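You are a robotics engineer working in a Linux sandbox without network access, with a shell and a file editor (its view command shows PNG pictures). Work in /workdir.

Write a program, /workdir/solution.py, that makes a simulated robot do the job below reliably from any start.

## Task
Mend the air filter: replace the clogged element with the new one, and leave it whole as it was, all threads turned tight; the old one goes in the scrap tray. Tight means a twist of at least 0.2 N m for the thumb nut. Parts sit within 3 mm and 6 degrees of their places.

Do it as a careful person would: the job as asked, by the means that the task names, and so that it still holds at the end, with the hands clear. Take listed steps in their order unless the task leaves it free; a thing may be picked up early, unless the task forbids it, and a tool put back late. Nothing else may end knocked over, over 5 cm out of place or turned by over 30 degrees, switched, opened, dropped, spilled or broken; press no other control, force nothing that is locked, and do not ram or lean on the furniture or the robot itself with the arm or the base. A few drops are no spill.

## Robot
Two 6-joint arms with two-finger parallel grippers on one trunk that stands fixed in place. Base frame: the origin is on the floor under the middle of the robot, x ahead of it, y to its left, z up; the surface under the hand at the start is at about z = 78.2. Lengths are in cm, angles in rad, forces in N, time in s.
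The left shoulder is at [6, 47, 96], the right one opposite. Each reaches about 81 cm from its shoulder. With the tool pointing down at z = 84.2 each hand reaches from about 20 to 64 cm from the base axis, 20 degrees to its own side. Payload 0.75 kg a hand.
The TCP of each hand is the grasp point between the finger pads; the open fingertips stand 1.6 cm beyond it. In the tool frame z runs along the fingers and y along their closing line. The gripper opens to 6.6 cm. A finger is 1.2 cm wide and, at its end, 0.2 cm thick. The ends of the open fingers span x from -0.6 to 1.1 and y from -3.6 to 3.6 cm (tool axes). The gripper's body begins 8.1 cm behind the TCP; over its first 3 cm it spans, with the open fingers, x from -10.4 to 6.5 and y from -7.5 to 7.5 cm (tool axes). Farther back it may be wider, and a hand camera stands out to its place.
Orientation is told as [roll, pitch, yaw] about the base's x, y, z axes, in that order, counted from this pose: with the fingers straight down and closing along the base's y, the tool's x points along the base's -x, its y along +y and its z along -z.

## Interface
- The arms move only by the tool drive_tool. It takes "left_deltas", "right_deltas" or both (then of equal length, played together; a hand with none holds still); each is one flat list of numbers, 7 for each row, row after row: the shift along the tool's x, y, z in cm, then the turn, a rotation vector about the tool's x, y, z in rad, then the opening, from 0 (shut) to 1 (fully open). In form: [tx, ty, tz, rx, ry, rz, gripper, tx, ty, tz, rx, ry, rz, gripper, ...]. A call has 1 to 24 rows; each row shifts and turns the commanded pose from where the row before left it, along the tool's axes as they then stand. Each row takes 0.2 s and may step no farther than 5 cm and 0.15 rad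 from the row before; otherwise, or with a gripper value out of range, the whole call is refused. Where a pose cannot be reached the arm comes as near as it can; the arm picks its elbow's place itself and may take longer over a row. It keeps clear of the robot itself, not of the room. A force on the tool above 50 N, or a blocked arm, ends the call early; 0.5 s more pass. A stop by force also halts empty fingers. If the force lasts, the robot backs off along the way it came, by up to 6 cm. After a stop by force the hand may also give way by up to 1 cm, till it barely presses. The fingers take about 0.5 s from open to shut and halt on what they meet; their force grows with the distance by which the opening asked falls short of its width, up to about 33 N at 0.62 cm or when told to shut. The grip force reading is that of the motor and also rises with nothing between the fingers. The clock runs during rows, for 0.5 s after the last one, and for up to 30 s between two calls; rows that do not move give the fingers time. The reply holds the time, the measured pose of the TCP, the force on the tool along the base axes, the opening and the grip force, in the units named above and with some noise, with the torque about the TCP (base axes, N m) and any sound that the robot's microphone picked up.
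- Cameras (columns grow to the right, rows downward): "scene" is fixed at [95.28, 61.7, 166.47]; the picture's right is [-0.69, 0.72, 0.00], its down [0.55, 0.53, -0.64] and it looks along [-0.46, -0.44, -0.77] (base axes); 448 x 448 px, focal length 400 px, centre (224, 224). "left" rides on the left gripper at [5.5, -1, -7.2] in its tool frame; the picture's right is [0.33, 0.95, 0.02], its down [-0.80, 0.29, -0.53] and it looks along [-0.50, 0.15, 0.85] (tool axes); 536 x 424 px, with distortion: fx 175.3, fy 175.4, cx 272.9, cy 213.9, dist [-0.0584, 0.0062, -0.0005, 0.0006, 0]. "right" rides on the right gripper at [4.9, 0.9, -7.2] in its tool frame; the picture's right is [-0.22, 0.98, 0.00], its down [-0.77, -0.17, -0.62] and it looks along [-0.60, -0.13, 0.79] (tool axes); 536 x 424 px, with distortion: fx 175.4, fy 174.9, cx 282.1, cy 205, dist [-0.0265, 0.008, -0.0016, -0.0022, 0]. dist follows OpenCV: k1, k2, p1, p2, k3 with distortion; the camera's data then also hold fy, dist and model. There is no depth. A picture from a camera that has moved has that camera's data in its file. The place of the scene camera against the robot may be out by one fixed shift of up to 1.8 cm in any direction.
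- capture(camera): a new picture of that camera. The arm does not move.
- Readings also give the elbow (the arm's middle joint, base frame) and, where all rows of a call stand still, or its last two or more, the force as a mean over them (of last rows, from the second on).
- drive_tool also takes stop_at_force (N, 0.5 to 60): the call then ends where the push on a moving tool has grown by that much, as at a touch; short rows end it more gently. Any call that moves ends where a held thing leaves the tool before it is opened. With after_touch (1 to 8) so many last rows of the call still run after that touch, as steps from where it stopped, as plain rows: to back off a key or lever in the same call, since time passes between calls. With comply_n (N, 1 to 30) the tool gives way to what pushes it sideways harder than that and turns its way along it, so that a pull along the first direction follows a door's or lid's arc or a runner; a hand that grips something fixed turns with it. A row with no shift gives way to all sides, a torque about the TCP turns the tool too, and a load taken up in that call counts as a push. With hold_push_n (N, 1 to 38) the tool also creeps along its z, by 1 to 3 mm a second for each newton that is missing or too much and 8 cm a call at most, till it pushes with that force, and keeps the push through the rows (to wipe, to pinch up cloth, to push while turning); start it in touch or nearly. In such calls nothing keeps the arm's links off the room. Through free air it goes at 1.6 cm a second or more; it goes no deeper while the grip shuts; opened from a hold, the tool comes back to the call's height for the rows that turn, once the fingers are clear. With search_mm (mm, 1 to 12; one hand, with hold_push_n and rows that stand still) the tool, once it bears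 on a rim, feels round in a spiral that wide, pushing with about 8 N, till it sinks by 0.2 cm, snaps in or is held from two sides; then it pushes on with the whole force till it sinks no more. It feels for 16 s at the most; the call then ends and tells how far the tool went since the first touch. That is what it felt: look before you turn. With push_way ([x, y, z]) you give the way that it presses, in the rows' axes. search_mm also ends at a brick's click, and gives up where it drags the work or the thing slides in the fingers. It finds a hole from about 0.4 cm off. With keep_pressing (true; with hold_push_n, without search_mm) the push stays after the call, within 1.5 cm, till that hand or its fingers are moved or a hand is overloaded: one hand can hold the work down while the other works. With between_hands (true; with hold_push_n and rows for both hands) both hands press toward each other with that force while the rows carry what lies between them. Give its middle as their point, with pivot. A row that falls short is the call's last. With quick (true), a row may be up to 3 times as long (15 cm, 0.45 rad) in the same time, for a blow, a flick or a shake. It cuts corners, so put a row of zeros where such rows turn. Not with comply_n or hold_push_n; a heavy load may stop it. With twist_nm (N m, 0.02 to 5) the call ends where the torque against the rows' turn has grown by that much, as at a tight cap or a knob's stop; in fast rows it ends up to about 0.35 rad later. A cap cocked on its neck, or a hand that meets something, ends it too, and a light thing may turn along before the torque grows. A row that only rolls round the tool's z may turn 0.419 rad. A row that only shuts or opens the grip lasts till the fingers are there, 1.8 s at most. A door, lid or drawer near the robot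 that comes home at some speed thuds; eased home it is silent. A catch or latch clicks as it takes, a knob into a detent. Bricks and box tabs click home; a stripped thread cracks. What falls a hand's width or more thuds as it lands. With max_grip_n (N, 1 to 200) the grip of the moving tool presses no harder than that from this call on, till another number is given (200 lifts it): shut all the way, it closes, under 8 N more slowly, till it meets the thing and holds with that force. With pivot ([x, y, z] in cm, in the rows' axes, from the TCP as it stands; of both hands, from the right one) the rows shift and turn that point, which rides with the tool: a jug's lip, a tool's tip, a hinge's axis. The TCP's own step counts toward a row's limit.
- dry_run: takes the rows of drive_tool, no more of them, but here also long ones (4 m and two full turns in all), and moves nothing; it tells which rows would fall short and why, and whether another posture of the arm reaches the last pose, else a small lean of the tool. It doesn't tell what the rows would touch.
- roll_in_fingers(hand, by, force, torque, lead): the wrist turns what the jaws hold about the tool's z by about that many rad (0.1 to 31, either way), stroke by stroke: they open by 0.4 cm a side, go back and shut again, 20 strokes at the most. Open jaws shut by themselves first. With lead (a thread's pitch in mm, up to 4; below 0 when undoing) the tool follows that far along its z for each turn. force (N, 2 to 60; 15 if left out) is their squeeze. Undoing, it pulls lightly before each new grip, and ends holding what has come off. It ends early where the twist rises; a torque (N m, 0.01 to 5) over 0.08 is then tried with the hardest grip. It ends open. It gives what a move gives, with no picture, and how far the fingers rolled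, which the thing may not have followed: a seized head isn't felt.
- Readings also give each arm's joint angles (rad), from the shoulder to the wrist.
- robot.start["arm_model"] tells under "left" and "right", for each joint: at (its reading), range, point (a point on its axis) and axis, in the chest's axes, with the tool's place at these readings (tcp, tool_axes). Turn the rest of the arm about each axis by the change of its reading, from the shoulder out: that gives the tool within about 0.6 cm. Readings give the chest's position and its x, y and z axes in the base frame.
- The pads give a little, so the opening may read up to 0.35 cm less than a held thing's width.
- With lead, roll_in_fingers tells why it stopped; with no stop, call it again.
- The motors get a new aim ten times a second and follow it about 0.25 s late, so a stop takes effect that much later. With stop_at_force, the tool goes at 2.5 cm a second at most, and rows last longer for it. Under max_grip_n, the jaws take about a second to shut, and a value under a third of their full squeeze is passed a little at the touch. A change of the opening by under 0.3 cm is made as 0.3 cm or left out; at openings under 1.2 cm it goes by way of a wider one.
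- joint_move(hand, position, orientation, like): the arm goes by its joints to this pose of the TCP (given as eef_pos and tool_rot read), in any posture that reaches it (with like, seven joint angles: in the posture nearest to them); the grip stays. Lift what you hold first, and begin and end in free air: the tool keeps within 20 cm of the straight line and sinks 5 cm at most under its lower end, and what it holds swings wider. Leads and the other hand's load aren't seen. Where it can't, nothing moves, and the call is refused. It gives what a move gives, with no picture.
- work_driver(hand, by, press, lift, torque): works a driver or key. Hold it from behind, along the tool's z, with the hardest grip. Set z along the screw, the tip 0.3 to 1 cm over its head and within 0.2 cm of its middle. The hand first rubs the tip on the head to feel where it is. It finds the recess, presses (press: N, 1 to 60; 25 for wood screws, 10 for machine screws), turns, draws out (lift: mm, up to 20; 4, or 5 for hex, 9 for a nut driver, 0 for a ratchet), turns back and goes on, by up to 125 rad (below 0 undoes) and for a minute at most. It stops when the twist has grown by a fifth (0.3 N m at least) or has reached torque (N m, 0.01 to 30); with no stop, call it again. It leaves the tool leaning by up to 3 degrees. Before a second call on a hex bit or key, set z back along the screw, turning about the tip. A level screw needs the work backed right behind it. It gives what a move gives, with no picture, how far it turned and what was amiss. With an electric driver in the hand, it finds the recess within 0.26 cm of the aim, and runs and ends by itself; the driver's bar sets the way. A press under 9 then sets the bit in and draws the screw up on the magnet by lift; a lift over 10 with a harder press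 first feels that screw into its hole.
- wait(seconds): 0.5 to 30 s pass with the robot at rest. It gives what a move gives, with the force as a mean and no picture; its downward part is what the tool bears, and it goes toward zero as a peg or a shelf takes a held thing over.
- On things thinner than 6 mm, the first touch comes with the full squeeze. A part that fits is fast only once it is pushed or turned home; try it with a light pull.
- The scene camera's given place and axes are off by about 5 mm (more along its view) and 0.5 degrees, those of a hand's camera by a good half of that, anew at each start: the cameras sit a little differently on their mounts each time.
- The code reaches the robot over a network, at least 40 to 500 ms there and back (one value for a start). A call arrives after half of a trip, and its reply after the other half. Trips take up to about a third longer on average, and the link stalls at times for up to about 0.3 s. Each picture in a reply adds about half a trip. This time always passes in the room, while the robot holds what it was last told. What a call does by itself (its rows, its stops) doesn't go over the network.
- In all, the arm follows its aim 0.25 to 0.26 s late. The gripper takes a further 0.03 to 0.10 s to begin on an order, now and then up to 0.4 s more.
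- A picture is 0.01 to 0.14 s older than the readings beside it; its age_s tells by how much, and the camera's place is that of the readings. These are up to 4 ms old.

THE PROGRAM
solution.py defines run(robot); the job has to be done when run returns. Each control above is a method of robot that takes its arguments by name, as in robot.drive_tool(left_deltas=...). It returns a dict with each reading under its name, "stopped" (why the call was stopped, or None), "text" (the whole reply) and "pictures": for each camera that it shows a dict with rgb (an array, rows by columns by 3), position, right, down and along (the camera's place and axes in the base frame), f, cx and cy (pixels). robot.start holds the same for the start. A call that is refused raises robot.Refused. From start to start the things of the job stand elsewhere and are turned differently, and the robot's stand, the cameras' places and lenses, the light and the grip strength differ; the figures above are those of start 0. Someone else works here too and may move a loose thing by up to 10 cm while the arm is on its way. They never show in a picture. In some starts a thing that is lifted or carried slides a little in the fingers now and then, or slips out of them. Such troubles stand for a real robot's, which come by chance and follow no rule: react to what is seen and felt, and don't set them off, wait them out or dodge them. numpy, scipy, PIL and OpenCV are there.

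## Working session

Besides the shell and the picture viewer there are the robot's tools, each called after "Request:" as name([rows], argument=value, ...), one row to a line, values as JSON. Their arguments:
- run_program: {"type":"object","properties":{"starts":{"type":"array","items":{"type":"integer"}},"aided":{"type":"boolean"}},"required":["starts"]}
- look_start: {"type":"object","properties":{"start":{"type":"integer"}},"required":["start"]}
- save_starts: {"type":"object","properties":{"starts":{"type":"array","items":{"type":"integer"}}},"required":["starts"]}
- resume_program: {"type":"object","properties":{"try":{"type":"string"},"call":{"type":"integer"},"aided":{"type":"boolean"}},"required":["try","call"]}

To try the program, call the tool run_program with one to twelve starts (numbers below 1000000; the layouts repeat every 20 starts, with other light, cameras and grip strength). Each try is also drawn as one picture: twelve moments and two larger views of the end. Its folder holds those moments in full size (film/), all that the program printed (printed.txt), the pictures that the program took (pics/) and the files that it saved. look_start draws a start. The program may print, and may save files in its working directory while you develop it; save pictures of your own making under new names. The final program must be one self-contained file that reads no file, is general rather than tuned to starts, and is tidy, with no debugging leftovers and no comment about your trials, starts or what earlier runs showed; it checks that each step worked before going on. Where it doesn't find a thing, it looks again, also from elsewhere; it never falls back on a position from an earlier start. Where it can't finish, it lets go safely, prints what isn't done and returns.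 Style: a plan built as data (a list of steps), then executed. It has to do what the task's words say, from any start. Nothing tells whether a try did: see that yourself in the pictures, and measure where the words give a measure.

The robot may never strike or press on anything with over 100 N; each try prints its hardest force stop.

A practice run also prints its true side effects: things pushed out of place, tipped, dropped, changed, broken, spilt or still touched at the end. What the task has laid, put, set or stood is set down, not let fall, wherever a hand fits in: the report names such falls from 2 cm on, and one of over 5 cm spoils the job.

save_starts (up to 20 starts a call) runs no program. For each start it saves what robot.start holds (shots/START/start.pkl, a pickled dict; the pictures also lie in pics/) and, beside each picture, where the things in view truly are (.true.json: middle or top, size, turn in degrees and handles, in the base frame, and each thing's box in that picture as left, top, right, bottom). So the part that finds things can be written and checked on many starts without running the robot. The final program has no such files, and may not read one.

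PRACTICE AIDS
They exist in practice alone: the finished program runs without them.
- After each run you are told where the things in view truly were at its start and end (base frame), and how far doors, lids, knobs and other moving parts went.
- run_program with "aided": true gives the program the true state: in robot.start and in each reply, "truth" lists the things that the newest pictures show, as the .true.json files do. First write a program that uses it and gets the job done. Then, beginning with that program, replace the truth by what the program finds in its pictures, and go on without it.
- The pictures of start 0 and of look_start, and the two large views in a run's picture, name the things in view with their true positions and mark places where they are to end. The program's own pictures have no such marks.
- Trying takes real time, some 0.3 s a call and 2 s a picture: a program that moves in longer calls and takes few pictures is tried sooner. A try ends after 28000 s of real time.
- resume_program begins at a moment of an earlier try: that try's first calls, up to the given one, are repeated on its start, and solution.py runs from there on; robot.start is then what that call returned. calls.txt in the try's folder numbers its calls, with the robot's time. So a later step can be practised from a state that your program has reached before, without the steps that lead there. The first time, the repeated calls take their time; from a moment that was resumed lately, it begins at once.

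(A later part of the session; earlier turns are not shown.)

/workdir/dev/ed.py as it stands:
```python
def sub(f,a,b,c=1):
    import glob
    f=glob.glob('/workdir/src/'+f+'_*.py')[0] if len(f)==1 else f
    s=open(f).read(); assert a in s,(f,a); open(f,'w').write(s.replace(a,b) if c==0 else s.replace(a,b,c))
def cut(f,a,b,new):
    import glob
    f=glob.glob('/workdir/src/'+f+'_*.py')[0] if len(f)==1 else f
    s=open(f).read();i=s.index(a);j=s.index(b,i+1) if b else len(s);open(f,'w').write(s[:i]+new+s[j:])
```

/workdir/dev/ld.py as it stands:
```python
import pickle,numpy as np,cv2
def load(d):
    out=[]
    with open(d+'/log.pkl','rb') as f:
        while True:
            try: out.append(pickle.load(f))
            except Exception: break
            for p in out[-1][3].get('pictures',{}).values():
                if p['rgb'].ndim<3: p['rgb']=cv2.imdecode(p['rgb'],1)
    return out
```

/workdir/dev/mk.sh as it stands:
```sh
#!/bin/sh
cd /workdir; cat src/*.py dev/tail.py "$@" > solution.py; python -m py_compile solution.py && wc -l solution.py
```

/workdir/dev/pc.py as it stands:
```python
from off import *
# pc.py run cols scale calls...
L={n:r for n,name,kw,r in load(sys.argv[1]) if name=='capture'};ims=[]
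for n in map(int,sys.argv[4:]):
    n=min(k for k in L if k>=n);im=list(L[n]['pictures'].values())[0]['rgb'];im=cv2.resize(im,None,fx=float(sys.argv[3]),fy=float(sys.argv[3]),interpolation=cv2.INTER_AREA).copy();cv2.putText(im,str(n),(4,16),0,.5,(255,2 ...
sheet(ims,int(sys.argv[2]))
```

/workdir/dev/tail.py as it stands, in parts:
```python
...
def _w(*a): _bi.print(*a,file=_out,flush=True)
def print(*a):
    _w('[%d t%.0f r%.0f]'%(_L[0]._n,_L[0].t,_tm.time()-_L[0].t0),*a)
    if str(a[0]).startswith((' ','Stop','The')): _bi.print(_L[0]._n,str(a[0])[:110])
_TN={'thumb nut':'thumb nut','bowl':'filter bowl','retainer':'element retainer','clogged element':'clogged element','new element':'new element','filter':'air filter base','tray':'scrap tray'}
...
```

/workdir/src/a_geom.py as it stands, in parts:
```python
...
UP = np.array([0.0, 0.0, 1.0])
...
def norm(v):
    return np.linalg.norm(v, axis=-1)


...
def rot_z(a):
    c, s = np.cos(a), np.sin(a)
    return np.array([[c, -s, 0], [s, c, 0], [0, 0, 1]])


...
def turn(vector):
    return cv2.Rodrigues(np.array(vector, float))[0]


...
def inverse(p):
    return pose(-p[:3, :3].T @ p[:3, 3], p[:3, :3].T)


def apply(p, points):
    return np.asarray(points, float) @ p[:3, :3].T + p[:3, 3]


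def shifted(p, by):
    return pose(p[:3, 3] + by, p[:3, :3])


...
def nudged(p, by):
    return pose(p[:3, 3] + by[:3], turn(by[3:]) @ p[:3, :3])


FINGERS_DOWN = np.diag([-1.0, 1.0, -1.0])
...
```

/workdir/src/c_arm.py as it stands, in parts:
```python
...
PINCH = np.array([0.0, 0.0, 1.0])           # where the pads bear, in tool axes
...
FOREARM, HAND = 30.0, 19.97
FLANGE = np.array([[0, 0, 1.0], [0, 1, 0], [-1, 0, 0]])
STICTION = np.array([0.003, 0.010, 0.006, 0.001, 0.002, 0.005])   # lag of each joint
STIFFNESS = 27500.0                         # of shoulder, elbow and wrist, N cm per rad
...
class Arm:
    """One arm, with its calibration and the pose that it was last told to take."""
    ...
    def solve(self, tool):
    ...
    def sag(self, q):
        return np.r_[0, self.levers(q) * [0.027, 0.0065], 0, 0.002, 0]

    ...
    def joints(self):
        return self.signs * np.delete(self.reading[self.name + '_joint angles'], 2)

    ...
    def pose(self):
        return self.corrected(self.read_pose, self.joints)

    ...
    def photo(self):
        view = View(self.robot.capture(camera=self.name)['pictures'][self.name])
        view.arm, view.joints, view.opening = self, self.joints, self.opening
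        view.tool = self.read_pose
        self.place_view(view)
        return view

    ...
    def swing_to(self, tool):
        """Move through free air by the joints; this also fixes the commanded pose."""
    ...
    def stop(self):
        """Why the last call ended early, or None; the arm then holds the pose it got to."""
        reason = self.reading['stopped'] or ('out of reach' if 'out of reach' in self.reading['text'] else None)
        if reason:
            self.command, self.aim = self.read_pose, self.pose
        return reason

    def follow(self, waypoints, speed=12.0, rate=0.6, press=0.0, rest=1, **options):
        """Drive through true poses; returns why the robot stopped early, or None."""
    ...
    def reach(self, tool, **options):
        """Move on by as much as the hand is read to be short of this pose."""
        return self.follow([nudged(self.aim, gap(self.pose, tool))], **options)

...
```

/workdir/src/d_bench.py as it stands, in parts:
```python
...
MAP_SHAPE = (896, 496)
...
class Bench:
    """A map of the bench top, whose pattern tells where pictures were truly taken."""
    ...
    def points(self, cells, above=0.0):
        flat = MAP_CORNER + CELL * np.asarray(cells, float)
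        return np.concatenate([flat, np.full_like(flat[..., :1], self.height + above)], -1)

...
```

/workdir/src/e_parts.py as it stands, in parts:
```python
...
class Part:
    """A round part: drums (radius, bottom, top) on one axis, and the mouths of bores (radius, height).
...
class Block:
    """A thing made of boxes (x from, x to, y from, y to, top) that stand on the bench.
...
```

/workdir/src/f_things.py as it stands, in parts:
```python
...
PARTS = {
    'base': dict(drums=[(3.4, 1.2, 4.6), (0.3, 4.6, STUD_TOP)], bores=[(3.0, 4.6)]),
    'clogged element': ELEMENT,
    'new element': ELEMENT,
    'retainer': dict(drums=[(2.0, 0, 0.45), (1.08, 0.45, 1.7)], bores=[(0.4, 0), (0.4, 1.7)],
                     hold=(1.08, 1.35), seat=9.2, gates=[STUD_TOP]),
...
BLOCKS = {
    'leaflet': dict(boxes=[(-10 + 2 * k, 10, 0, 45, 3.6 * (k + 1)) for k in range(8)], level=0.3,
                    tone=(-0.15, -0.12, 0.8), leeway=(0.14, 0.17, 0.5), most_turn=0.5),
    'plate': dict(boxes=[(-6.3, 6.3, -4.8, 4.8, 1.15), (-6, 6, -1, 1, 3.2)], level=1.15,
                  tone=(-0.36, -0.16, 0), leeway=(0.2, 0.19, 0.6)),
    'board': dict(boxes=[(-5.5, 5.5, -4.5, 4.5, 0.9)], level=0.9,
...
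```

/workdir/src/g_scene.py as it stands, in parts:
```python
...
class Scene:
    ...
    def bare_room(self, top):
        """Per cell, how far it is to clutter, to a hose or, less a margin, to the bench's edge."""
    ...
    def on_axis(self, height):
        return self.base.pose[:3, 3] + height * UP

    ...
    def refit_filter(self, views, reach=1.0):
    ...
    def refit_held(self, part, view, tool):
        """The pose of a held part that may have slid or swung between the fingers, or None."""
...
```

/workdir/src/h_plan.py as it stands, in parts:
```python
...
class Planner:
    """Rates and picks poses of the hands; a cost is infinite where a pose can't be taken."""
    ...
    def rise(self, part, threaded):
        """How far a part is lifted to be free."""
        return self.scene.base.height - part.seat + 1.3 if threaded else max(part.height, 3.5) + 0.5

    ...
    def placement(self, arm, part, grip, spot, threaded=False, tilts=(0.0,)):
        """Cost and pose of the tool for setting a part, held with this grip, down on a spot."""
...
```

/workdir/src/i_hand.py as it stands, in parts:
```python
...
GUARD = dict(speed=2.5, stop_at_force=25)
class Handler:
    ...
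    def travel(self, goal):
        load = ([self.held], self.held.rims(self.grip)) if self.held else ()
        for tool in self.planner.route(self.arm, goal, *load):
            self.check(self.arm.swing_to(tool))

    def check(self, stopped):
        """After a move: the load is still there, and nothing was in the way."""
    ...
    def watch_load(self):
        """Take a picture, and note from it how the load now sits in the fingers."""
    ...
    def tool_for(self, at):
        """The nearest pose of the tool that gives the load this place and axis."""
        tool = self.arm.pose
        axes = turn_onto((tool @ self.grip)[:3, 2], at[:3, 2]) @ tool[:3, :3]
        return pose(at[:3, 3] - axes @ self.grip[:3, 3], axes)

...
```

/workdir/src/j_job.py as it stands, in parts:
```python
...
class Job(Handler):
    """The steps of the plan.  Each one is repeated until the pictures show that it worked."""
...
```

```bash
cd /workdir/dev && cat > jd.py <<'E'
from off import *
def joint_data(d):
    L=[]
    with open(d+'/log.pkl','rb') as f:
        while True:
            try: x=pickle.load(f)
            except Exception: break
            if L: x[3].pop('pictures',None)
            L.append(x)
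    rb=types.SimpleNamespace(start=L[0][3]);arms={h:Arm(rb,h) for h in ('left','right')};out=[]
    for n,name,kw,r in L[1:]:
        if 'left_eef_pos' not in r or name=='capture': continue
        h=kw.get('hand') or ('left' if 'left_deltas' in kw else 'right');a=arms[h];a.reading=r;rows=0
        if name=='joint_move': a.command=pose(kw['position'],Rotation.from_euler('xyz',kw['orientation']).as_matrix()@FINGERS_DOWN)
        else:
            for row in np.reshape(kw[h+'_deltas'],(-1,7)): a.command=a.command@pose(row[:3],turn(row[3:6]));rows+=1
        a.stop()
        out.append(dict(n=n,h=h,rows=rows,c=a.solve(a.command),q=a.solve(a.read_pose),qj=a.joints,p=a.read_pose,f=np.array(r[h+'_ft_force']),t=r['time_s'],arm=a,w=a.opening))
    return out
if __name__=='__main__':
    D=joint_data(sys.argv[1]);a,b=map(int,sys.argv[2:4])
    np.set_printoptions(formatter={'float':lambda x:'%5.1f'%x})
    for p,x in zip(D,D[1:]):
        if a<=x['n']<=b: print(x['n'],'%2d'%x['rows'],'dc',1e3*(x['c']-p['c'])[:5],'dq',1e3*(x['q']-p['q'])[:5],'lag',1e3*(x['c']+x['arm'].sag(x['q'])-x['q'])[:5],'mm',10*(x['p']-p['p'])[:3,3]@rot_z(x['q'][0]))
E
python jd.py ../runs/013_start27 361 395;  python jd.py ../runs/013_start25 319 350
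```

```text
361  0 dc [-362.0 -33.3  71.4 -77.1 -47.7] dq [-373.0 -32.1  53.8 -74.2 -43.2] lag [  8.1 -10.3  -2.4  -0.1   5.7] mm [ 42.8 -218.6   0.9]
362  0 dc [  6.0   2.8  31.7   2.0 -32.3] dq [  9.8  -1.3  25.1   1.2 -23.8] lag [  4.3  -6.1   4.2   0.7  -2.8] mm [ -0.4   5.7  -6.8]
364  3 dc [  1.2   4.8  29.0  -5.2 -30.7] dq [  0.1   0.3  34.2  -0.2 -34.5] lag [  5.4  -1.6  -1.0  -4.3   1.0] mm [ -0.4  -0.0 -10.4]
366  2 dc [  0.0  -0.9   1.7  -0.1  -3.8] dq [  0.0   0.0   0.0   0.0   0.0] lag [  5.4  -2.5   0.7  -4.3  -2.8] mm [  0.0   0.0   0.0]
367  2 dc [ -0.2  -0.0   0.0  -0.0  -2.0] dq [  0.1   0.2  -0.2   0.0   2.0] lag [  5.1  -2.7   0.9  -4.4  -6.8] mm [ -0.4   0.1  -0.1]
368  2 dc [  0.4   0.0  -0.0  -1.2  -4.0] dq [ -0.1  -1.3   2.9  -0.1 -10.6] lag [  5.5  -1.4  -2.0  -5.4  -0.2] mm [  1.5  -0.1   0.1]
369  2 dc [ -0.2   0.4  -0.8   0.2   8.4] dq [  0.1   0.0   0.8  -4.6  11.3] lag [  5.2  -1.0  -3.6  -0.6  -3.2] mm [ -2.4  -0.9  -0.6]
370  2 dc [ -0.2   0.0   0.0   7.0 -12.2] dq [ -0.0   1.3  -3.0   4.5 -15.5] lag [  5.1  -2.2  -0.6   1.9   0.1] mm [  3.7   0.9   0.7]
371  2 dc [  0.2   0.0   0.0  -0.8  14.0] dq [ -0.8  -0.9   3.6   4.7   7.3] lag [  6.0  -1.4  -4.1  -3.6   6.8] mm [ -2.2   0.5  -0.9]
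372  3 dc [ -0.3  12.5  21.9   0.3 -28.4] dq [  0.5   0.1  22.8  -2.6 -26.0] lag [  5.3  11.0  -5.1  -0.8   4.4] mm [  0.1  -0.2  -6.8]
374 15 dc [  1.8  58.8 126.1  -8.1 -175.7] dq [  1.2  53.0 121.1  -1.7 -174.1] lag [  5.8  16.8  -0.3  -7.1   2.8] mm [  1.1   0.2 -63.9]
376  2 dc [  0.0  -0.2   0.8  -0.9   8.4] dq [  1.8   1.3   8.8  -2.5  -0.0] lag [  4.0  15.3  -8.3  -5.5  11.2] mm [ -2.5   0.6  -3.5]
377  2 dc [ -0.2   0.2  -0.8  -2.4  -9.4] dq [ -1.2   1.0  -2.5  -2.8   0.6] lag [  5.0  14.5  -6.6  -5.0   1.3] mm [  0.5  -1.2   0.2]
378  2 dc [  0.2  -0.4   0.7   4.2  -5.4] dq [  0.1  -1.0   2.0   2.0  -3.1] lag [  5.1  15.1  -7.9  -2.8  -1.1] mm [  0.1   0.4   0.0]
379  2 dc [ -0.2   0.4  -0.7   1.1  -2.7] dq [  0.0   0.0   0.0   0.0   0.0] lag [  4.9  15.5  -8.6  -1.7  -3.8] mm [  0.0   0.0   0.0]
380  2 dc [  0.2  -0.4   0.7  -0.1  -4.4] dq [  0.2   1.0  -0.9   1.0 -12.1] lag [  4.9  14.2  -7.0  -2.8   4.0] mm [  2.5   0.3   0.1]
381  2 dc [ -0.0   0.4  -0.7  -3.0  14.4] dq [ -0.1  -0.2   0.9  -0.8  11.3] lag [  5.0  14.8  -8.6  -5.0   7.0] mm [ -2.5  -0.2  -0.5]
382  3 dc [  0.1   9.4  12.2  -0.1 -25.5] dq [  0.8   8.0  -1.1  -1.3 -11.9] lag [  4.3  16.2   4.6  -3.7  -6.6] mm [  1.9   0.2  -3.8]
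384  4 dc [ -0.3 -39.1 -39.1   1.5  50.2] dq [ -0.0 -10.5 -19.2  -0.9  41.7] lag [  3.9 -12.5 -15.2  -1.4   1.8] mm [ -2.0  -0.1  10.8]
385  3 dc [ -2.2   6.2  32.1   2.8 -35.3] dq [ -0.5   0.3  16.9   1.1 -36.2] lag [  2.2  -6.6   0.0   0.3   2.7] mm [  2.5  -0.1  -4.5]
387  2 dc [  0.2   0.6  -0.7   0.2  16.1] dq [  0.1   0.2   5.6  -2.4  15.3] lag [  2.2  -6.3  -6.3   3.0   3.5] mm [ -4.6  -0.4  -2.3]
388  2 dc [ -0.2   0.1  -0.0   3.1 -15.1] dq [  0.4  -0.2  -0.4   5.1  -6.6] lag [  1.7  -6.0  -5.9   0.9  -5.0] mm [  1.4   1.1   0.4]
389  2 dc [  0.0  -0.4   0.7  -5.6  -5.3] dq [ -0.2  -0.4   0.9   0.2 -11.4] lag [  1.9  -5.9  -6.1  -4.8   1.1] mm [  2.1  -0.1   0.3]
390  2 dc [  0.2   0.4  -0.7  -3.1  11.4] dq [ -0.4  -0.8   1.4  -7.0   9.5] lag [  2.4  -4.8  -8.2  -0.9   3.0] mm [ -2.2  -1.5  -0.3]
391  2 dc [  0.0  -0.3   0.7   6.4  -9.5] dq [ -0.5   0.9  -1.2   5.8 -14.9] lag [  2.9  -6.0  -6.3  -0.3   8.4] mm [  3.2   0.8   0.3]
392  2 dc [  0.2   0.6  -0.7   0.2  16.1] dq [ -0.1   0.4   0.2   3.6  21.3] lag [  3.2  -5.9  -7.2  -3.7   3.1] mm [ -4.3   0.6  -0.9]
393  3 dc [ -0.3  23.2  12.6   0.3 -25.8] dq [  0.8   5.3   2.5  -5.8 -20.8] lag [  2.1  12.0   2.9   2.4  -1.9] mm [  2.9  -0.6  -3.2]
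395  4 dc [ -0.1 -39.0 -39.5   0.4  50.4] dq [ -0.2 -13.6 -26.4   0.4  50.0] lag [  2.2 -13.3 -10.2   2.4  -1.5] mm [ -1.4  -0.0  14.6]
320  3 dc [ -3.0  11.5  15.7  -1.6 -20.2] dq [ -0.9  12.9  14.1  -1.1 -16.0] lag [ -4.1  14.2   1.7  -1.7   0.7] mm [ -0.5  -0.6 -10.0]
322  2 dc [ -0.0  -0.3   0.5  -0.5  -4.3] dq [  0.4   4.8  -2.0  -0.6   2.1] lag [ -4.5   9.1   4.2  -1.7  -5.7] mm [  0.1   0.1  -1.6]
323  2 dc [  0.0   0.3  -0.5  -0.6  -3.9] dq [  0.1  -0.4   2.2  -2.9 -12.2] lag [ -4.5   9.8   1.5   0.7   2.6] mm [  1.9  -0.6  -0.5]
324  2 dc [  0.2  -0.0   0.1   4.0   9.5] dq [ -0.8  -0.2   0.1   1.2   7.4] lag [ -3.5  10.0   1.5   3.5   4.7] mm [ -1.5  -0.1   0.1]
325  2 dc [ -0.2  -0.3   0.5   2.9  -6.9] dq [  0.2   1.1  -1.7  -0.2   2.6] lag [ -4.0   8.6   3.6   6.6  -4.8] mm [ -0.1   0.1   0.0]
326  2 dc [  0.0   0.0  -0.0   2.4  -2.7] dq [ -0.2  -0.3   0.3  10.5  -9.9] lag [ -3.8   9.0   3.3  -1.5   2.3] mm [  1.9   1.9   0.1]
327  2 dc [ -0.2   0.4  -0.5  -9.6  11.2] dq [ -0.6  -0.5   0.6  -5.8  13.3] lag [ -3.5   9.8   2.1  -5.3   0.1] mm [ -2.8  -1.4   0.0]
328  3 dc [  0.2   5.6  17.0  -0.4 -26.6] dq [  0.1   6.0   9.0  -4.1 -22.5] lag [ -3.3   9.4  10.1  -1.6  -4.0] mm [  2.0  -0.8  -5.4]
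330 14 dc [  3.2  64.7 121.8   3.4 -190.4] dq [  0.5  67.1 117.7   3.4 -187.8] lag [ -0.6   6.9  13.9  -1.6  -6.6] mm [ -0.5   0.5 -64.0]
332  2 dc [  0.0   0.3  -0.5  -3.1   7.9] dq [  0.2   0.0  10.1  -6.3  -2.9] lag [ -0.8   7.1   3.3   1.6   4.2] mm [ -2.7  -1.1  -2.8]
333  2 dc [ -0.0  -0.4   0.4   7.2 -13.3] dq [  0.1   0.1   0.2   3.0  -7.1] lag [ -1.0   6.6   3.4   5.8  -2.0] mm [  1.4   0.6  -0.1]
334  2 dc [  0.0   0.3  -0.5   1.4  -1.7] dq [ -0.3   0.3   0.4   3.1  -7.2] lag [ -0.6   6.7   2.6   4.0   3.5] mm [  1.3   0.4  -0.2]
335  2 dc [  0.2  -0.3   0.6  -3.2   7.5] dq [ -0.1  -0.6   2.1   1.1   7.7] lag [ -0.3   6.9   1.0  -0.3   3.3] mm [ -2.2   0.2  -0.3]
336  2 dc [ -0.4   0.1  -0.1  -0.9 -10.1] dq [  0.9   0.4  -0.2   1.7  -5.1] lag [ -1.6   6.7   1.1  -2.9  -1.7] mm [  1.1   0.7  -0.1]
337  2 dc [  0.2   0.3  -0.5  -5.5  -0.4] dq [ -1.0   0.0  -0.1  -3.3  -0.2] lag [ -0.4   6.9   0.8  -5.1  -1.9] mm [  0.1  -1.1   0.0]
338  3 dc [ -0.2   8.0   8.3   0.2 -16.3] dq [  0.1   6.4   0.3  -4.7 -13.3] lag [ -0.7   8.6   8.8  -0.2  -4.9] mm [  2.0  -0.8  -3.0]
340  4 dc [  0.2 -44.6 -37.3   0.2  52.8] dq [ -0.1 -24.3 -17.8  -1.0  46.1] lag [ -0.3 -11.7 -10.6   0.9   1.8] mm [ -1.6  -0.1  15.9]
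341  3 dc [  2.9  34.6  21.6   6.6 -23.5] dq [ -0.1  13.3   3.2   6.2 -20.9] lag [  2.6   9.7   7.7   1.3  -0.8] mm [  2.2   1.1  -6.9]
343  2 dc [ -0.0  -0.3   0.6  -0.0  17.8] dq [  0.4   1.2   2.0  -0.9  13.8] lag [  2.2   8.1   6.2   2.2   3.2] mm [ -3.5   0.1  -1.1]
344  2 dc [  0.2  -0.0   0.0  -0.2  -7.1] dq [  0.1  -1.1   1.8   0.0  -0.7] lag [  2.3   9.2   4.5   2.0  -3.1] mm [ -0.4   0.0   0.0]
345  2 dc [ -0.2   0.3  -0.6   0.5  -3.8] dq [ -0.7  -0.3   2.7   4.4 -11.1] lag [  2.8   9.9   1.2  -1.9   4.2] mm [  1.4   0.5  -0.6]
346  2 dc [  0.2  -0.3   0.6  -5.2   6.3] dq [  0.7   1.2   1.8  -7.2   2.3] lag [  2.3   8.3  -0.1   0.1   8.2] mm [ -1.2  -1.0  -1.1]
347  2 dc [  0.0   0.3  -0.5   5.2  -6.3] dq [ -0.2  -0.7   1.2   2.2  -0.3] lag [  2.5   9.2  -1.8   3.1   2.2] mm [ -0.3   0.3   0.0]
348  2 dc [  0.2  -0.0   0.0   0.5  -4.0] dq [ -0.3   0.4  -0.6   3.0  -6.4] lag [  3.0   8.9  -1.2   0.6   4.7] mm [  1.4   0.4   0.0]
349  3 dc [ -0.1  12.4  12.7   0.4 -25.1] dq [  0.7   5.2  12.4   0.0 -24.6] lag [  2.2  16.1  -0.9   0.9   4.2] mm [  0.5   0.3  -5.7]
```

```bash
cd /workdir/dev && cat > v3.py <<'E'
from jd import *
for d in ('../runs/013_start25','../runs/013_start27'):
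    D=joint_data(d);R=[]
    for p,x in zip(D,D[1:]):
        if p['h']==x['h']=='left' and not 68<x['n']<220 and x['n']<(578 if '25' in d else 590):
            R.append(np.r_[x['rows'],1e3*(x['c']-p['c']),1e3*(x['q']-p['q']),1e3*(x['c']+x['arm'].sag(x['q'])-x['q']),1e3*(p['c']+x['arm'].sag(p['q'])-p['q'])])
    R=np.array(R);rows=R[:,0];dc,dq,lag,lag0=R[:,1:7],R[:,7:13],R[:,13:19],R[:,19:25]
    for j in range(5):
        s='j%d'%j
        for nm,m in (('swing',(rows==0)&(abs(dc[:,j])>40)),('big',(rows>0)&(abs(dc[:,j])>45)),('mid',(rows>0)&(abs(dc[:,j])>18)&(abs(dc[:,j])<=45)),('small',(rows>0)&(abs(dc[:,j])<=18)&(abs(dq[:,j])>3))):
            s+=' | %s'%nm
            for sg in (1,-1):
                k=m&(np.sign(dq[:,j])==sg);s+=' %5.1f±%.1f(%d)'%(lag[k,j].mean(),lag[k,j].std(),k.sum()) if k.any() else ' -'
        print(s)
    for j in (3,4):
        m=(rows>0)&(rows<3);e=(lag0+dc)[m,j];o=dq[m,j]
        print(' j%d pull->move'%j,' '.join('%d:%.1f±%.1f'%(a,o[abs(e-a)<=1.5].mean(),o[abs(e-a)<=1.5].std()) for a in range(-15,16,3) if (abs(e-a)<=1.5).any()))
E
python v3.py
```

```text
j0 | swing   3.7±1.6(9)  -4.2±1.6(9) | big - - | mid - - | small -  -3.2±0.1(2)
j1 | swing  12.4±6.2(21) -10.5±4.3(19) | big  12.4±2.9(11)  -7.8±9.2(15) | mid  14.2±3.3(19) -12.1±1.5(5) | small  14.2±4.3(36)  30.7±3.4(2)
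j2 | swing   6.0±4.0(27) -10.1±5.4(25) | big   5.5±4.4(10) -18.5±23.4(14) | mid   4.3±4.5(20) -10.3±4.1(8) | small   1.9±10.9(34)  -4.3±6.6(6)
j3 | swing   9.5±0.0(1)  -3.6±0.0(1) | big  -5.3±0.0(1)   3.0±0.0(1) | mid  11.6±0.0(1) - | small  -0.2±3.0(25)  -0.9±2.5(33)
j4 | swing   3.1±4.2(27)  -2.3±4.6(26) | big   6.2±17.3(20)  -0.4±4.9(17) | mid   7.2±0.0(1)  -1.7±6.5(33) | small   2.2±3.2(25)   0.0±12.3(42)
 j3 pull->move -12:-7.4±1.6 -9:-3.6±2.8 -6:-2.1±2.8 -3:-0.5±1.6 0:0.2±1.2 3:1.7±1.8 6:1.6±1.7 9:7.1±3.7 12:6.6±4.0
 j4 pull->move -15:-17.7±0.0 -12:-8.4±2.9 -9:-7.4±4.0 -6:-5.2±3.4 -3:-1.8±3.0 0:-0.4±1.7 3:-2.5±13.6 6:2.1±3.2 9:3.5±1.7 12:8.9±3.7 15:6.4±2.6
j0 | swing   0.9±4.5(9)  -1.6±4.0(8) | big - - | mid - - | small   3.0±0.0(2)  -4.7±2.9(2)
j1 | swing  15.5±2.8(15) -10.2±4.0(19) | big  15.3±4.0(7) -11.1±5.0(9) | mid  11.4±9.3(19) -10.4±10.2(13) | small  13.0±4.0(26)   1.8±13.5(4)
j2 | swing   4.4±3.6(23) -13.7±5.8(20) | big   4.3±4.4(11) -11.2±8.1(13) | mid   2.0±5.5(22) -10.0±5.6(11) | small  -2.1±4.4(32)  -2.4±6.3(17)
j3 | swing   2.4±1.1(4)  -1.4±4.0(6) | big - - | mid   2.2±0.0(1) - | small   0.1±2.9(42)  -0.3±2.6(51)
j4 | swing   5.1±4.9(22)  -1.0±4.5(21) | big   1.6±4.8(24)   0.4±4.7(12) | mid -  -0.8±4.1(35) | small  -0.6±4.5(40)   0.4±5.6(49)
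 j3 pull->move -12:-7.9±0.0 -9:-4.6±2.4 -6:-3.4±3.3 -3:-1.6±2.3 0:-0.1±2.1 3:1.7±1.8 6:4.5±2.8 9:6.6±2.1
 j4 pull->move -15:-11.9±5.1 -12:-7.3±2.6 -9:-6.4±5.1 -6:-4.1±4.9 -3:-0.4±3.7 0:0.4±4.4 3:0.9±3.3 6:2.3±4.1 9:5.1±3.1 12:9.1±5.0 15:11.1±5.8
```

```bash
cd /workdir/dev && python - <<'E'
from ed import *
sub('c','[0.003, 0.010, 0.006, 0.001, 0.002, 0.005]' if False else 'STICTION = np.array([0.003, 0.010, 0.006, 0.001, 0.002, 0.005])','STICTION = np.array([0.003, 0.012, 0.007, 0.001, 0.001, 0.005])')
sub('c','[0.027, 0.0065], 0, 0.002, 0]','[0.026, 0.009], 0, 0.001, 0]')
E
grep -n "STICTION" ../src/c_arm.py
cat > rs.py <<'E'
def resume(robot,d):
    """Job with the calibration of an earlier try; poses from the truth."""
    st=_pk.load(open('/workdir/runs/'+d+'/state.pkl','rb'))
    r=dict(robot.start,pictures={h:robot.capture(camera=h)['pictures'][h] for h in('left','right','scene')})
    f=open('/workdir/runs/'+d+'/log.pkl','rb');s0=_pk.load(f)[3];r['arm_model']=s0['arm_model'];r['chest position']=s0['chest position'];robot.start=r
    j=Job(robot);b=Bench();b.height=st['height'];b.tones=st['tones'].astype(np.float32);b.bare=st['bare']
    for a,k in zip(j.arms,st['arms']): a.__dict__.update(k);a.aim=a.pose
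    TE={}
    while 1:
        try: TE.update({t['name']:t for t in _pk.load(f)[3].get('truth') or []})
        except EOFError: break
    sc=j.scene=object.__new__(Scene);sc.bench=b;sc.blocks={n:Block(n,**k) for n,k in BLOCKS.items()};sc.plate,sc.tray=sc.blocks['plate'],sc.blocks['scrap tray']
    sc.spots=b.points(b.cells);sc.open=sc.top=np.ones(MAP_SHAPE,bool);sc.room=sc.bare_room(sc.top);sc.scale=st['scale']
    sc.parts={n:Part(n,scale=sc.scale,**k) for n,k in PARTS.items()};sc.base,sc.nut=sc.parts['base'],sc.parts['thumb nut']
    for t in (*sc.blocks.values(),*sc.parts.values()): t.pose=st['poses'].get(t.name)
    t=TE['air filter base'];off=sc.base.pose[:3,3]-np.r_[t['centre'][:2],t['foot_top_z'][0]]
    for p in sc.parts.values():
        p.screens=[o for o in sc.parts.values() if o is not p and not o.glassy];t=robot.truth[_TN.get(p.name,'air filter base')]
        p.pose=pose(np.r_[t['centre'][:2],t['foot_top_z'][0]]+off)
    j.planner=Planner(sc);j.off=off
    j.arm=min(j.arms,key=lambda a:norm(a.pose[:3,3]-sc.on_axis(8)));a=j.arm
    a.grip=1.0 if a.reading[a.name+'_gripper_force']<3 else 0.0
    if a.grip==0: j.held=min((p for p in sc.parts.values() if p is not sc.base),key=lambda p:norm(apply(p.pose,p.hold[1]*UP)-apply(a.pose,PINCH)));j.grip=inverse(a.pose)@j.held.pose
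    a.swing_to(shifted(a.pose,.5*UP))
    if j.held:
        j.check(None);j.held.pose=sc.refit_held(j.held,a.photo(),a.pose);j.grip=inverse(a.pose)@j.held.pose
    return j
E
cat > x2.py <<'E'
def _swung(a,point,miss,down):
    lever=a.pose[:3,:3]@(point+HAND*UP);swing=np.cross(UP,miss)/lever[2]
    return nudged(a.aim,np.r_[np.cross(swing,HAND*a.aim[:3,2])-down*UP,swing])
def _trial(j,gate,mode):
    a,sc,p=j.arm,j.scene,j.held
    j.check(a.reach(j.tool_for(pose(sc.on_axis(gate+.9))),**GUARD));sc.refit_filter([j.watch_load()],.5);s='';z0=a.aim[2,3]-p.pose[2,3]
    rel=lambda:(p.pose[:3,3]-sc.on_axis(gate))@rot_z(a.joints[0])
    for k in range(7):
        miss=(sc.on_axis(0)-p.pose[:3,3])*[1,1,0];s+=' %s'%rel();pt=j.grip[:3,3]
        if mode==1 and rel()[2]<.35:
            w=[_swung(a,pt,.6*miss+.13*rot_z(k+i*1.257)[:,0],.05*(i+1)) for i in range(5)]
        else: w=[]
        j.check(a.follow(w+[_swung(a,pt,.6*miss,.3)],**GUARD))
        if rel()[2]<-.35 or p.pose[2,3]-(a.aim[2,3]-z0)>.6: break
    sc.refit_filter([j.watch_load()],.5)
    _w('T',mode,'OK' if rel()[2]<-.3 else 'NO',s,'=>',rel(),'tilt %.0f'%np.degrees(p.tilt),sc.base.pose[:2,3],a.reading[a.name+'_ft_force'])
    j.check(a.reach(j.tool_for(pose(sc.on_axis(gate+2))),speed=4))
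def _run(robot):
    j=resume(robot,_FROM);a,sc,p=j.arm,j.scene,j.held
    c,tool=j.planner.placement(a,p,j.grip,sc.on_axis(p.rest),True);j.travel(shifted(tool,j.planner.rise(p,True)*UP+.7*UP));sc.refit_filter([j.watch_load()])
    for k in range(16): _trial(j,p.gates[0],k%2)
_FROM='013_start27'
E
cd ..; dev/mk.sh dev/rs.py dev/x2.py; sed -n 490,496p runs/013_start27/calls.txt | cut -c1-100
```

```text
9:STICTION = np.array([0.003, 0.012, 0.007, 0.001, 0.001, 0.005])   # lag of each joint
134:        return self.forward(q - self.sag(q) + self.ways * STICTION + give)
139:        self.ways, self.press = np.clip(4 * (q - self.joints) / STICTION, -1, 1), 0.0
170:                self.ways = np.clip(self.ways + 4 * (q - before) / STICTION, -1, 1)
1849 solution.py
490 649.9 s drive_tool
491 650.0 s capture
492 652.0 s drive_tool
493 652.1 s capture
494 653.6 s joint_move
495 655.6 s joint_move
496 656.5 s joint_move
```

Request:
resume_program(try="013_start27", call=492, aided=true)

```text
start 27: the program ran to its end; ended at 831 s after 155 calls; force stops 0; side effects: af keeper is still touched; picture: runs/014_start27/film.png
truly, at the start (base frame, cm): air filter base middle [47.9, 5.2, 83.4], turned -78.0 degrees; new element middle [58.1, 25.4, 80.6], turned -155.0 degrees; element retainer middle [47.9, 5.2, 87.1], turned -78.0 degrees; filter bowl middle [47.9, 5.2, 84.8], turned -78.0 degrees; thumb nut middle [47.9, 5.2, 89.4], turned 27.0 degrees; clogged element middle [47.9, 5.2, 83.7], turned -78.0 degrees; scrap top [48.3, -22.5, 77.5], turned -100.0 degrees; scrap tray middle [48.3, -22.5, 78.6], turned -100.0 degrees; spares board middle [59.9, 27.2, 77.6], turned -103.0 degrees
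truly, at the end (base frame, cm): air filter base middle [45.9, 7.2, 83.4], turned -72.0 degrees; new element middle [45.9, 7.3, 83.7], turned 153.0 degrees; element retainer middle [46.0, 7.2, 92.9], turned -123.0 degrees; filter bowl middle [49.0, 27.9, 80.8], turned -105.0 degrees; thumb nut middle [46.0, 20.0, 77.9], turned 130.0 degrees; clogged element middle [48.6, -22.4, 80.1], turned -141.0 degrees; scrap top [48.4, -22.5, 77.5], turned -100.0 degrees; spares board middle [59.9, 27.2, 77.6], turned -104.0 degrees; scrap tray middle [48.4, -22.5, 78.6], turned -100.0 degrees; air hose middle [76.8, 7.1, 78.0]; used cotton swab middle [77.1, 16.9, 77.3], turned -100.0 degrees; airbrush needle stop middle [61.3, -29.8, 77.7], turned to 0.0 degrees (shut 0.0, open 360.0)
truly, parts that move: airbrush needle stop turns from 0 (shut) to 360 (open) degrees: 0 at the start, 0 to 0 on the way, 0 at the end
```

```bash
cd /workdir; grep "^T" runs/014_start27/notes.txt | sed 's/  */ /g;s/0\././g' | cut -c1-260
```

```text
T 0 OK [. .03 1.16] [.01 .01 .69] [ .05 -.03 .47] [ .06 -.06 .14] [-.03 .07 -.04] => [-.01 .02 -.39] tilt 0 [45.99 7.2 ] [1.5, -1.4, 1.9]
T 1 OK [-.03 -.02 1.01] [ .03 -. .82] [-.01 .02 .36] [-.05 -.02 .2 ] [-.15 .04 -.21] => [-.05 -.01 -.82] tilt 0 [45.98 7.19] [-2.5, 3.7, .3]
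T 0 OK [ .12 -.07 1.4 ] [ .06 -.07 1.27] [ .11 -.02 1.22] [ .1 -.06 .64] [-.11 .12 -.1 ] [-.04 .1 -.27] => [-.06 .07 -.68] tilt 0 [45.98 7.19] [-.5, .0, 2.9]
T 1 OK [ .13 -.08 1.18] [.02 .01 .79] [.04 .03 .61] [-.01 -.01 .06] [-.09 .05 -.3 ] => [-.08 .05 -.58] tilt 0 [45.98 7.2 ] [-4.9, 4.7, -.4]
T 0 OK [-.06 -.1 1.12] [-.06 -.06 .75] [-.09 .05 .17] [-.12 .05 -.19] [ .07 -.02 -.2 ] => [ .06 .05 -.62] tilt 0 [46. 7.22] [.9, -1.7, 2.6]
T 1 OK [-.01 .03 1.11] [-.04 .02 .89] [ .01 -.1 .67] [ .04 -.03 .44] [-.05 .05 -.02] [-.1 .09 -.22] => [ .03 . -.62] tilt 1 [45.99 7.18] [-2.8, 1.6, .2]
T 0 OK [-.04 -.03 .96] [ .02 -.02 .6 ] [-.05 -.01 .26] [.05 . .24] [ . . -.13] => [-.11 -.01 -.63] tilt 0 [46. 7.19] [-3.3, 3.3, .6]
T 1 OK [ .14 -.11 1.26] [-.03 .09 .96] [-.04 .08 .43] [-.08 -.02 .06] [-.14 .15 -.15] => [-.07 .01 -.5 ] tilt 0 [45.97 7.19] [-4.2, 4.5, .0]
T 0 OK [-.04 -.07 1.14] [-.18 -.06 .87] [ .12 -.08 .85] [ .07 -.03 .38] [-.06 -.02 -.15] => [ . -.01 -.45] tilt 1 [46.01 7.2 ] [1.9, -1.8, 1.8]
T 1 OK [.05 .16 1.05] [-.03 .08 .39] [.01 .06 .11] => [-.02 .03 -.42] tilt 0 [46. 7.19] [2.4, -2.6, 1.7]
T 0 OK [. .01 .81] [-.02 .05 .81] [-.08 -.04 .47] [ .06 -.03 .24] [ .11 -.04 .08] [-.08 .03 -.35] => [ .02 .02 -.53] tilt 0 [45.98 7.2 ] [1.3, -.2, 2.3]
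T 1 NO [-.02 -.21 .82] [-.13 -.13 .42] [.08 .09 .3 ] [ .18 -.05 -.14] [ .18 -.06 -.14] [ .17 -.05 -.14] => [ .21 -.07 -.15] tilt 1 [46.01 7.21] [3.4, -3.8, 1.2]
T 0 OK [-.04 -.02 .91] [-.06 -.01 .71] [-.13 -.02 .24] [ .03 -.02 .15] [-.03 -.01 -.22] [ .07 -. -.27] => [-.09 .01 -.7 ] tilt 0 [46. 7.19] [-2.5, 1.5, .3]
T 1 OK [-.02 .13 1.13] [-. -.06 .9 ] [-. -.06 .65] [-.02 -.01 .36] [-.03 .11 -.18] => [-.1 .08 -.53] tilt 0 [46.01 7.19] [-2.4, 2.5, .3]
T 0 OK [ .11 -.07 1.17] [ .07 -.09 1.01] [ .03 -.05 .68] [ .04 -.05 .28] [-.02 .08 -.25] => [-.11 .06 -.6 ] tilt 1 [45.98 7.2 ] [.3, 1.2, 1.5]
T 1 OK [ .08 -.02 1.17] [ . -. .78] [.01 .02 .59] [-.04 -.02 .12] [-.06 .06 -.27] => [ .07 .08 -.61] tilt 4 [46.01 7.2 ] [-.4, -.4, 1.4]
```

```bash
cd /workdir; grep -E "^    7(2[0-9]|3[0-9]) " runs/013_start27/notes.txt | cut -c1-150; cd dev; python - <<'E'
from jd import *
D=joint_data('../runs/013_start25')
np.set_printoptions(precision=3)
for x in D:
    if 453<=x['n']<=468: print(x['n'],x['c'],x['qj'],x['f'])
E
python pc.py ../runs/013_start27 2 1 731 733 644 675
```

```text
    728 filter 2 [46.    7.22 77.11] tilt 0 0.64 | true [45.9, 7.2] z0 77.1 tilt 0 yaw -72.0
    728 put  [48.66 28.19 83.66] tilt 12 0.76 
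    731 bowl held [49.11 27.9  84.93] tilt 1 0.32 | true [48.7, 28.1] z0 85.0 tilt 1 yaw 167.0
    731 regrip  [ 0.05  0.14 -0.1 ] tilt 1 0.00 
    733 bowl held [47.43 28.96 80.16] tilt 26 0.28 | true [48.4, 28.4] z0 78.0 tilt 3 yaw 167.0
    733 regrip  [-0.78 -1.12  2.18] tilt 25 0.00 
    735 down  [48.78 28.47 78.22] tilt 23 0.04 
453 [-0.915  0.424  1.526  0.03   1.174 -0.113] [-0.911  0.431  1.545  0.033  1.171 -0.112] [-4.1  6.  -0.1]
455 [-0.915  0.439  1.555  0.03   1.139 -0.113] [-0.911  0.438  1.55   0.031  1.152 -0.113] [-0.7  1.7  8.5]
456 [-0.915  0.448  1.563  0.031  1.122 -0.113] [-0.911  0.438  1.553  0.033  1.141 -0.113] [-1.3  2.9 17. ]
457 [-0.915  0.448  1.563  0.03   1.128 -0.113] [-0.911  0.435  1.559  0.033  1.133 -0.113] [ 0.   0.7 16.6]
458 [-0.915  0.448  1.563  0.03   1.133 -0.113] [-0.911  0.435  1.559  0.033  1.133 -0.113] [-1.5  2.2 14.1]
459 [-0.915  0.448  1.563  0.03   1.136 -0.113] [-0.911  0.435  1.559  0.033  1.133 -0.113] [-1.5  2.6 12.8]
460 [-0.915  0.447  1.563  0.031  1.139 -0.113] [-0.911  0.438  1.555  0.033  1.141 -0.113] [-0.6  1.7 12.3]
461 [-0.915  0.448  1.563  0.029  1.141 -0.111] [-0.911  0.438  1.555  0.033  1.141 -0.113] [-0.1  1.2 11.6]
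462 [-0.915  0.455  1.569  0.03   1.124 -0.112] [-0.911  0.438  1.555  0.033  1.138 -0.113] [-0.9  1.4 18.4]
463 [-0.915  0.455  1.569  0.029  1.131 -0.111] [-0.911  0.438  1.557  0.033  1.136 -0.113] [ 1.4 -0.2 18.8]
464 [-0.915  0.455  1.569  0.029  1.135 -0.11 ] [-0.911  0.438  1.557  0.033  1.136 -0.113] [-0.3  1.7 17.3]
465 [-0.915  0.455  1.569  0.028  1.138 -0.109] [-0.911  0.438  1.555  0.033  1.14  -0.112] [-0.5  2.8 16.8]
466 [-0.912  0.437  1.559  0.037  1.137 -0.113] [-0.911  0.44   1.555  0.037  1.14  -0.112] [ 0.7 -0.8  0.4]
467 [-0.915  0.426  1.559  0.036  1.138 -0.109] [-0.913  0.438  1.618  0.035  1.075 -0.112] [ 3.3 -4.5  0.2]
468 [-0.915  0.426  1.559  0.036  1.138 -0.109] [-0.913  0.438  1.618  0.035  1.075 -0.112] [ 3.6 -3.9  0.6]
```

View /workdir/pics/a.png

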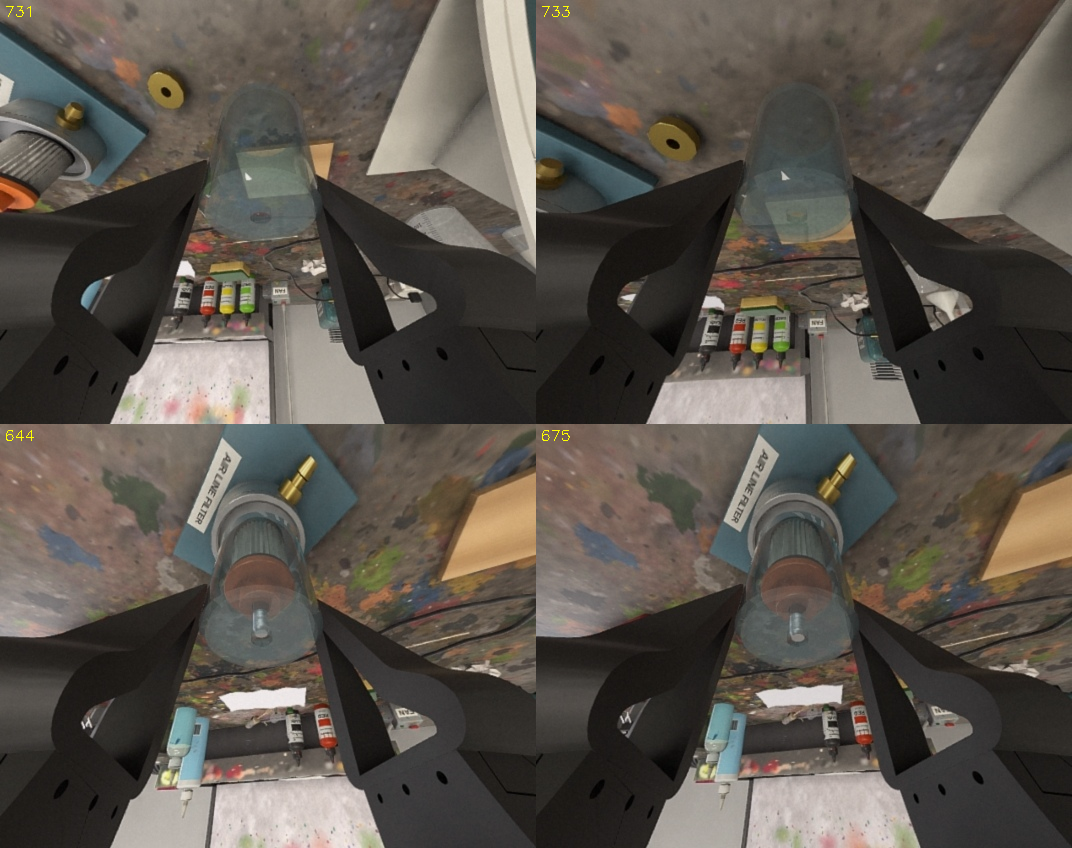

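```bash
cd /workdir/dev; python - <<'E'
import pickle,numpy as np
f=open('../runs/013_start25/log.pkl','rb')
while 1:
    n,name,kw,r=pickle.load(f)
    if n in(465,466,467,468,469): print(n,name,{k:(v if not isinstance(v,list) else v[:14]) for k,v in kw.items()});print('   ',' | '.join(l for l in r['text'].split('\n') if not l.startswith(('right','chest','left_elb'))))
    if n>470: break
E
cd ..; grep -h -B1 regrip runs/01[23]_*/notes.txt | grep -v "^--" | cut -c1-130 | paste - - | sed 's/  */ /g' | awk '{print}' | cut -c1-190 | grep -v bowl
```

```text
465 drive_tool {'left_deltas': [0.07, -0.0, -0.0, -0.0, 0.003, 0.001, 0.0, 0.0, 0.0, 0.0, 0.0, 0.0, 0.0, 0.0]}
    time_s: 722.5 | left_eef_pos: [34.43, 11.31, 88.32] | left_tool_rot: [0.03, -0.012, -0.813] | left_ft_force: [-0.5, 2.8, 16.8] | left_moment: [0.01, -0.01, 0.07] | left_gripper_width: 5.13 | left_gripper_force: 12.0 | left_joint angles: [0.911, 0.438, 0.0, 1.555, -0.033, 1.14, 0.112] | left joints allow a turn about the tool's z of: [3.142, -2.967]
466 drive_tool {'left_deltas': [0.0, 0.0, 0.0, 0.0, 0.0, 0.0, 1.0]}
    time_s: 724.6 | left_eef_pos: [34.46, 11.33, 88.32] | left_tool_rot: [0.033, -0.012, -0.815] | left_ft_force: [0.7, -0.8, 0.4] | left_mean force: [1.09, -0.88, 0.54] | left_moment: [-0.02, 0.06, -0.04] | left_gripper_width: 6.6 | left_gripper_force: 0.1 | left_joint angles: [0.911, 0.44, 0.0, 1.555, -0.037, 1.14, 0.112] | left hand out of reach, approached as far as the arm can: row 1 (row 1: the arm can't take that pose from this posture; short by 0.0 cm and 0.052 rad) | left joints allow a turn about the tool's z of: [3.142, -2.793]
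467 drive_tool {'left_deltas': [-0.07, -0.15, -0.48, 0.002, -0.01, 0.006, 1.0, 0.0, 0.0, 0.0, 0.0, 0.0, 0.0, 1.0]}
    time_s: 725.9 | left_eef_pos: [33.94, 11.86, 86.68] | left_tool_rot: [0.03, -0.014, -0.817] | left_ft_force: [3.3, -4.5, 0.2] | left_moment: [0.06, 0.0, -0.01] | left_gripper_width: 6.6 | left_gripper_force: 0.1 | left_joint angles: [0.913, 0.438, 0.0, 1.618, -0.035, 1.075, 0.112] | left joints allow a turn about the tool's z of: [3.142, -2.793]
468 drive_tool {'left_deltas': [0.0, 0.0, 0.0, 0.0, 0.0, 0.0, 1.0]}
    time_s: 727.0 | left_eef_pos: [33.94, 11.86, 86.67] | left_tool_rot: [0.03, -0.014, -0.817] | left_ft_force: [3.6, -3.9, 0.6] | left_mean force: [3.36, -4.28, -0.24] | left_moment: [0.08, 0.01, 0.04] | left_gripper_width: 6.6 | left_gripper_force: 0.0 | left_joint angles: [0.913, 0.438, 0.0, 1.618, -0.035, 1.075, 0.112] | left joints allow a turn about the tool's z of: [3.142, -2.793]
469 drive_tool {'left_deltas': [-0.53, 0.03, -2.05, 0.003, -0.032, -0.001, 1.0, -0.02, 0.03, -0.81, -0.001, -0.0, -0.0, 1.0]}
    time_s: 730.1 | left_eef_pos: [33.82, 11.98, 95.13] | left_tool_rot: [0.03, -0.03, -0.812] | left_ft_force: [-0.3, -0.4, -2.6] | left_moment: [0.01, -0.08, -0.02] | left_gripper_width: 6.6 | left_gripper_force: 0.1 | left_joint angles: [0.915, 0.323, 0.0, 1.499, -0.035, 1.295, 0.112] | left joints allow a turn about the tool's z of: [3.142, -2.793]
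 293 clogged element held [34.5 10.85 91.12] tilt 2 0.66 | true [34.4, 11.4] z0 91.1 tilt 3 yaw -113.0	 293 regrip [0.05 0.12 0.01] tilt 2 0.00 
 302 clogged element held [ 40.09 -13.18 85.61] tilt 49 0.70 | true [41.7, -13.3] z0 84.1 tilt 47 yaw 175.0	 302 regrip [-0.11 0.03 -0.06] tilt 1 0.00 
 435 clogged element held [ 30.7 -12.19 85.97] tilt 61 0.61 | true [43.2, -14.4] z0 78.4 tilt 90 yaw -110.0	 435 regrip [ 0.26 -0.41 0.07] tilt 7 0.00 
 607 new element held [36.74 11.83 95.19] tilt 108 0.67 | true [34.2, 11.5] z0 91.8 tilt 110 yaw 99.0	 607 regrip [-0.16 0.06 -0. ] tilt 0 0.00 
 651 new element held [ 31.41 -11.69 86.03] tilt 96 0.72 | true [28.7, -10.8] z0 83.7 tilt 98 yaw 72.0	 651 regrip [-0.21 -0.02 -0.03] tilt 0 0.00 
 677 new element held [ 30.83 -12.31 86.71] tilt 95 0.71 | true [28.7, -10.7] z0 84.0 tilt 94 yaw 58.0	 677 regrip [ 0.45 -0.18 0.17] tilt 1 0.00 
 692 new element held [ 31.56 -11.72 85.16] tilt 86 0.55 | true [29.1, -10.7] z0 82.9 tilt 84 yaw 76.0	 692 regrip [-0.96 0.03 -0.12] tilt 8 0.00 
 244 retainer held [34.42 11.28 91.68] tilt 1 0.74 | true [34.3, 11.7] z0 91.9 tilt 0 yaw -115.0	 244 regrip [-0.13 0.01 -0.15] tilt 1 0.00 
 269 clogged element held [34.54 11.38 91.75] tilt 1 0.65 | true [34.2, 11.8] z0 91.9 tilt 1 yaw -113.0	 269 regrip [ 0.22 0.06 -0.11] tilt 1 0.00 
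 371 new element held [34.59 11.18 82.85] tilt 0 0.65 | true [34.3, 11.7] z0 83.1 tilt 1 yaw -174.0	 371 regrip [-0.05 -0.08 -0.08] tilt 0 0.00 
 228 thumb nut held [46.1 7.21 91.68] tilt 5 0.65 | true [45.9, 7.2] z0 91.6 tilt 0 yaw -126.0	 228 regrip [ 0.11 -0.01 0.15] tilt 5 0.00 
 233 thumb nut held [45.99 20.26 77.95] tilt 7 0.55 | true [45.9, 20.2] z0 77.8 tilt 6 yaw 129.0	 233 regrip [-0.12 0.01 -0.08] tilt 6 0.00 
 313 clogged element held [46.04 7.12 90.64] tilt 1 0.69 | true [45.9, 7.1] z0 90.7 tilt 0 yaw -72.0	 313 regrip [ 0.15 0.14 -0.02] tilt 1 0.00 
 408 new element held [46.04 7.17 82.86] tilt 0 0.60 | true [45.9, 7.2] z0 82.9 tilt 0 yaw 154.0	 408 regrip [-0.18 -0.04 -0.25] tilt 0 0.00 
 416 new element held [46.28 7.13 82.14] tilt 1 0.61 | true [46.2, 7.2] z0 82.2 tilt 0 yaw 154.0	 416 regrip [0.21 0.03 0.17] tilt 1 0.00 
 521 retainer held [46.07 7.11 90.42] tilt 7 0.55 | true [46.0, 7.2] z0 90.2 tilt 1 yaw -124.0	 521 regrip [ 0.02 -0.01 0.19] tilt 6 0.00 
 552 retainer held [45.99 7.21 87.08] tilt 2 0.52 | true [45.9, 7.2] z0 86.9 tilt 5 yaw -123.0	 552 regrip [-0.03 0.05 -0.27] tilt 2 0.00 
 843 thumb nut held [48.95 25.08 81.1 ] tilt 1 0.74 | true [48.9, 25.0] z0 81.0 tilt 1 yaw 129.0	 843 regrip [-0.07 0.1 0.1 ] tilt 0 0.00 
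```

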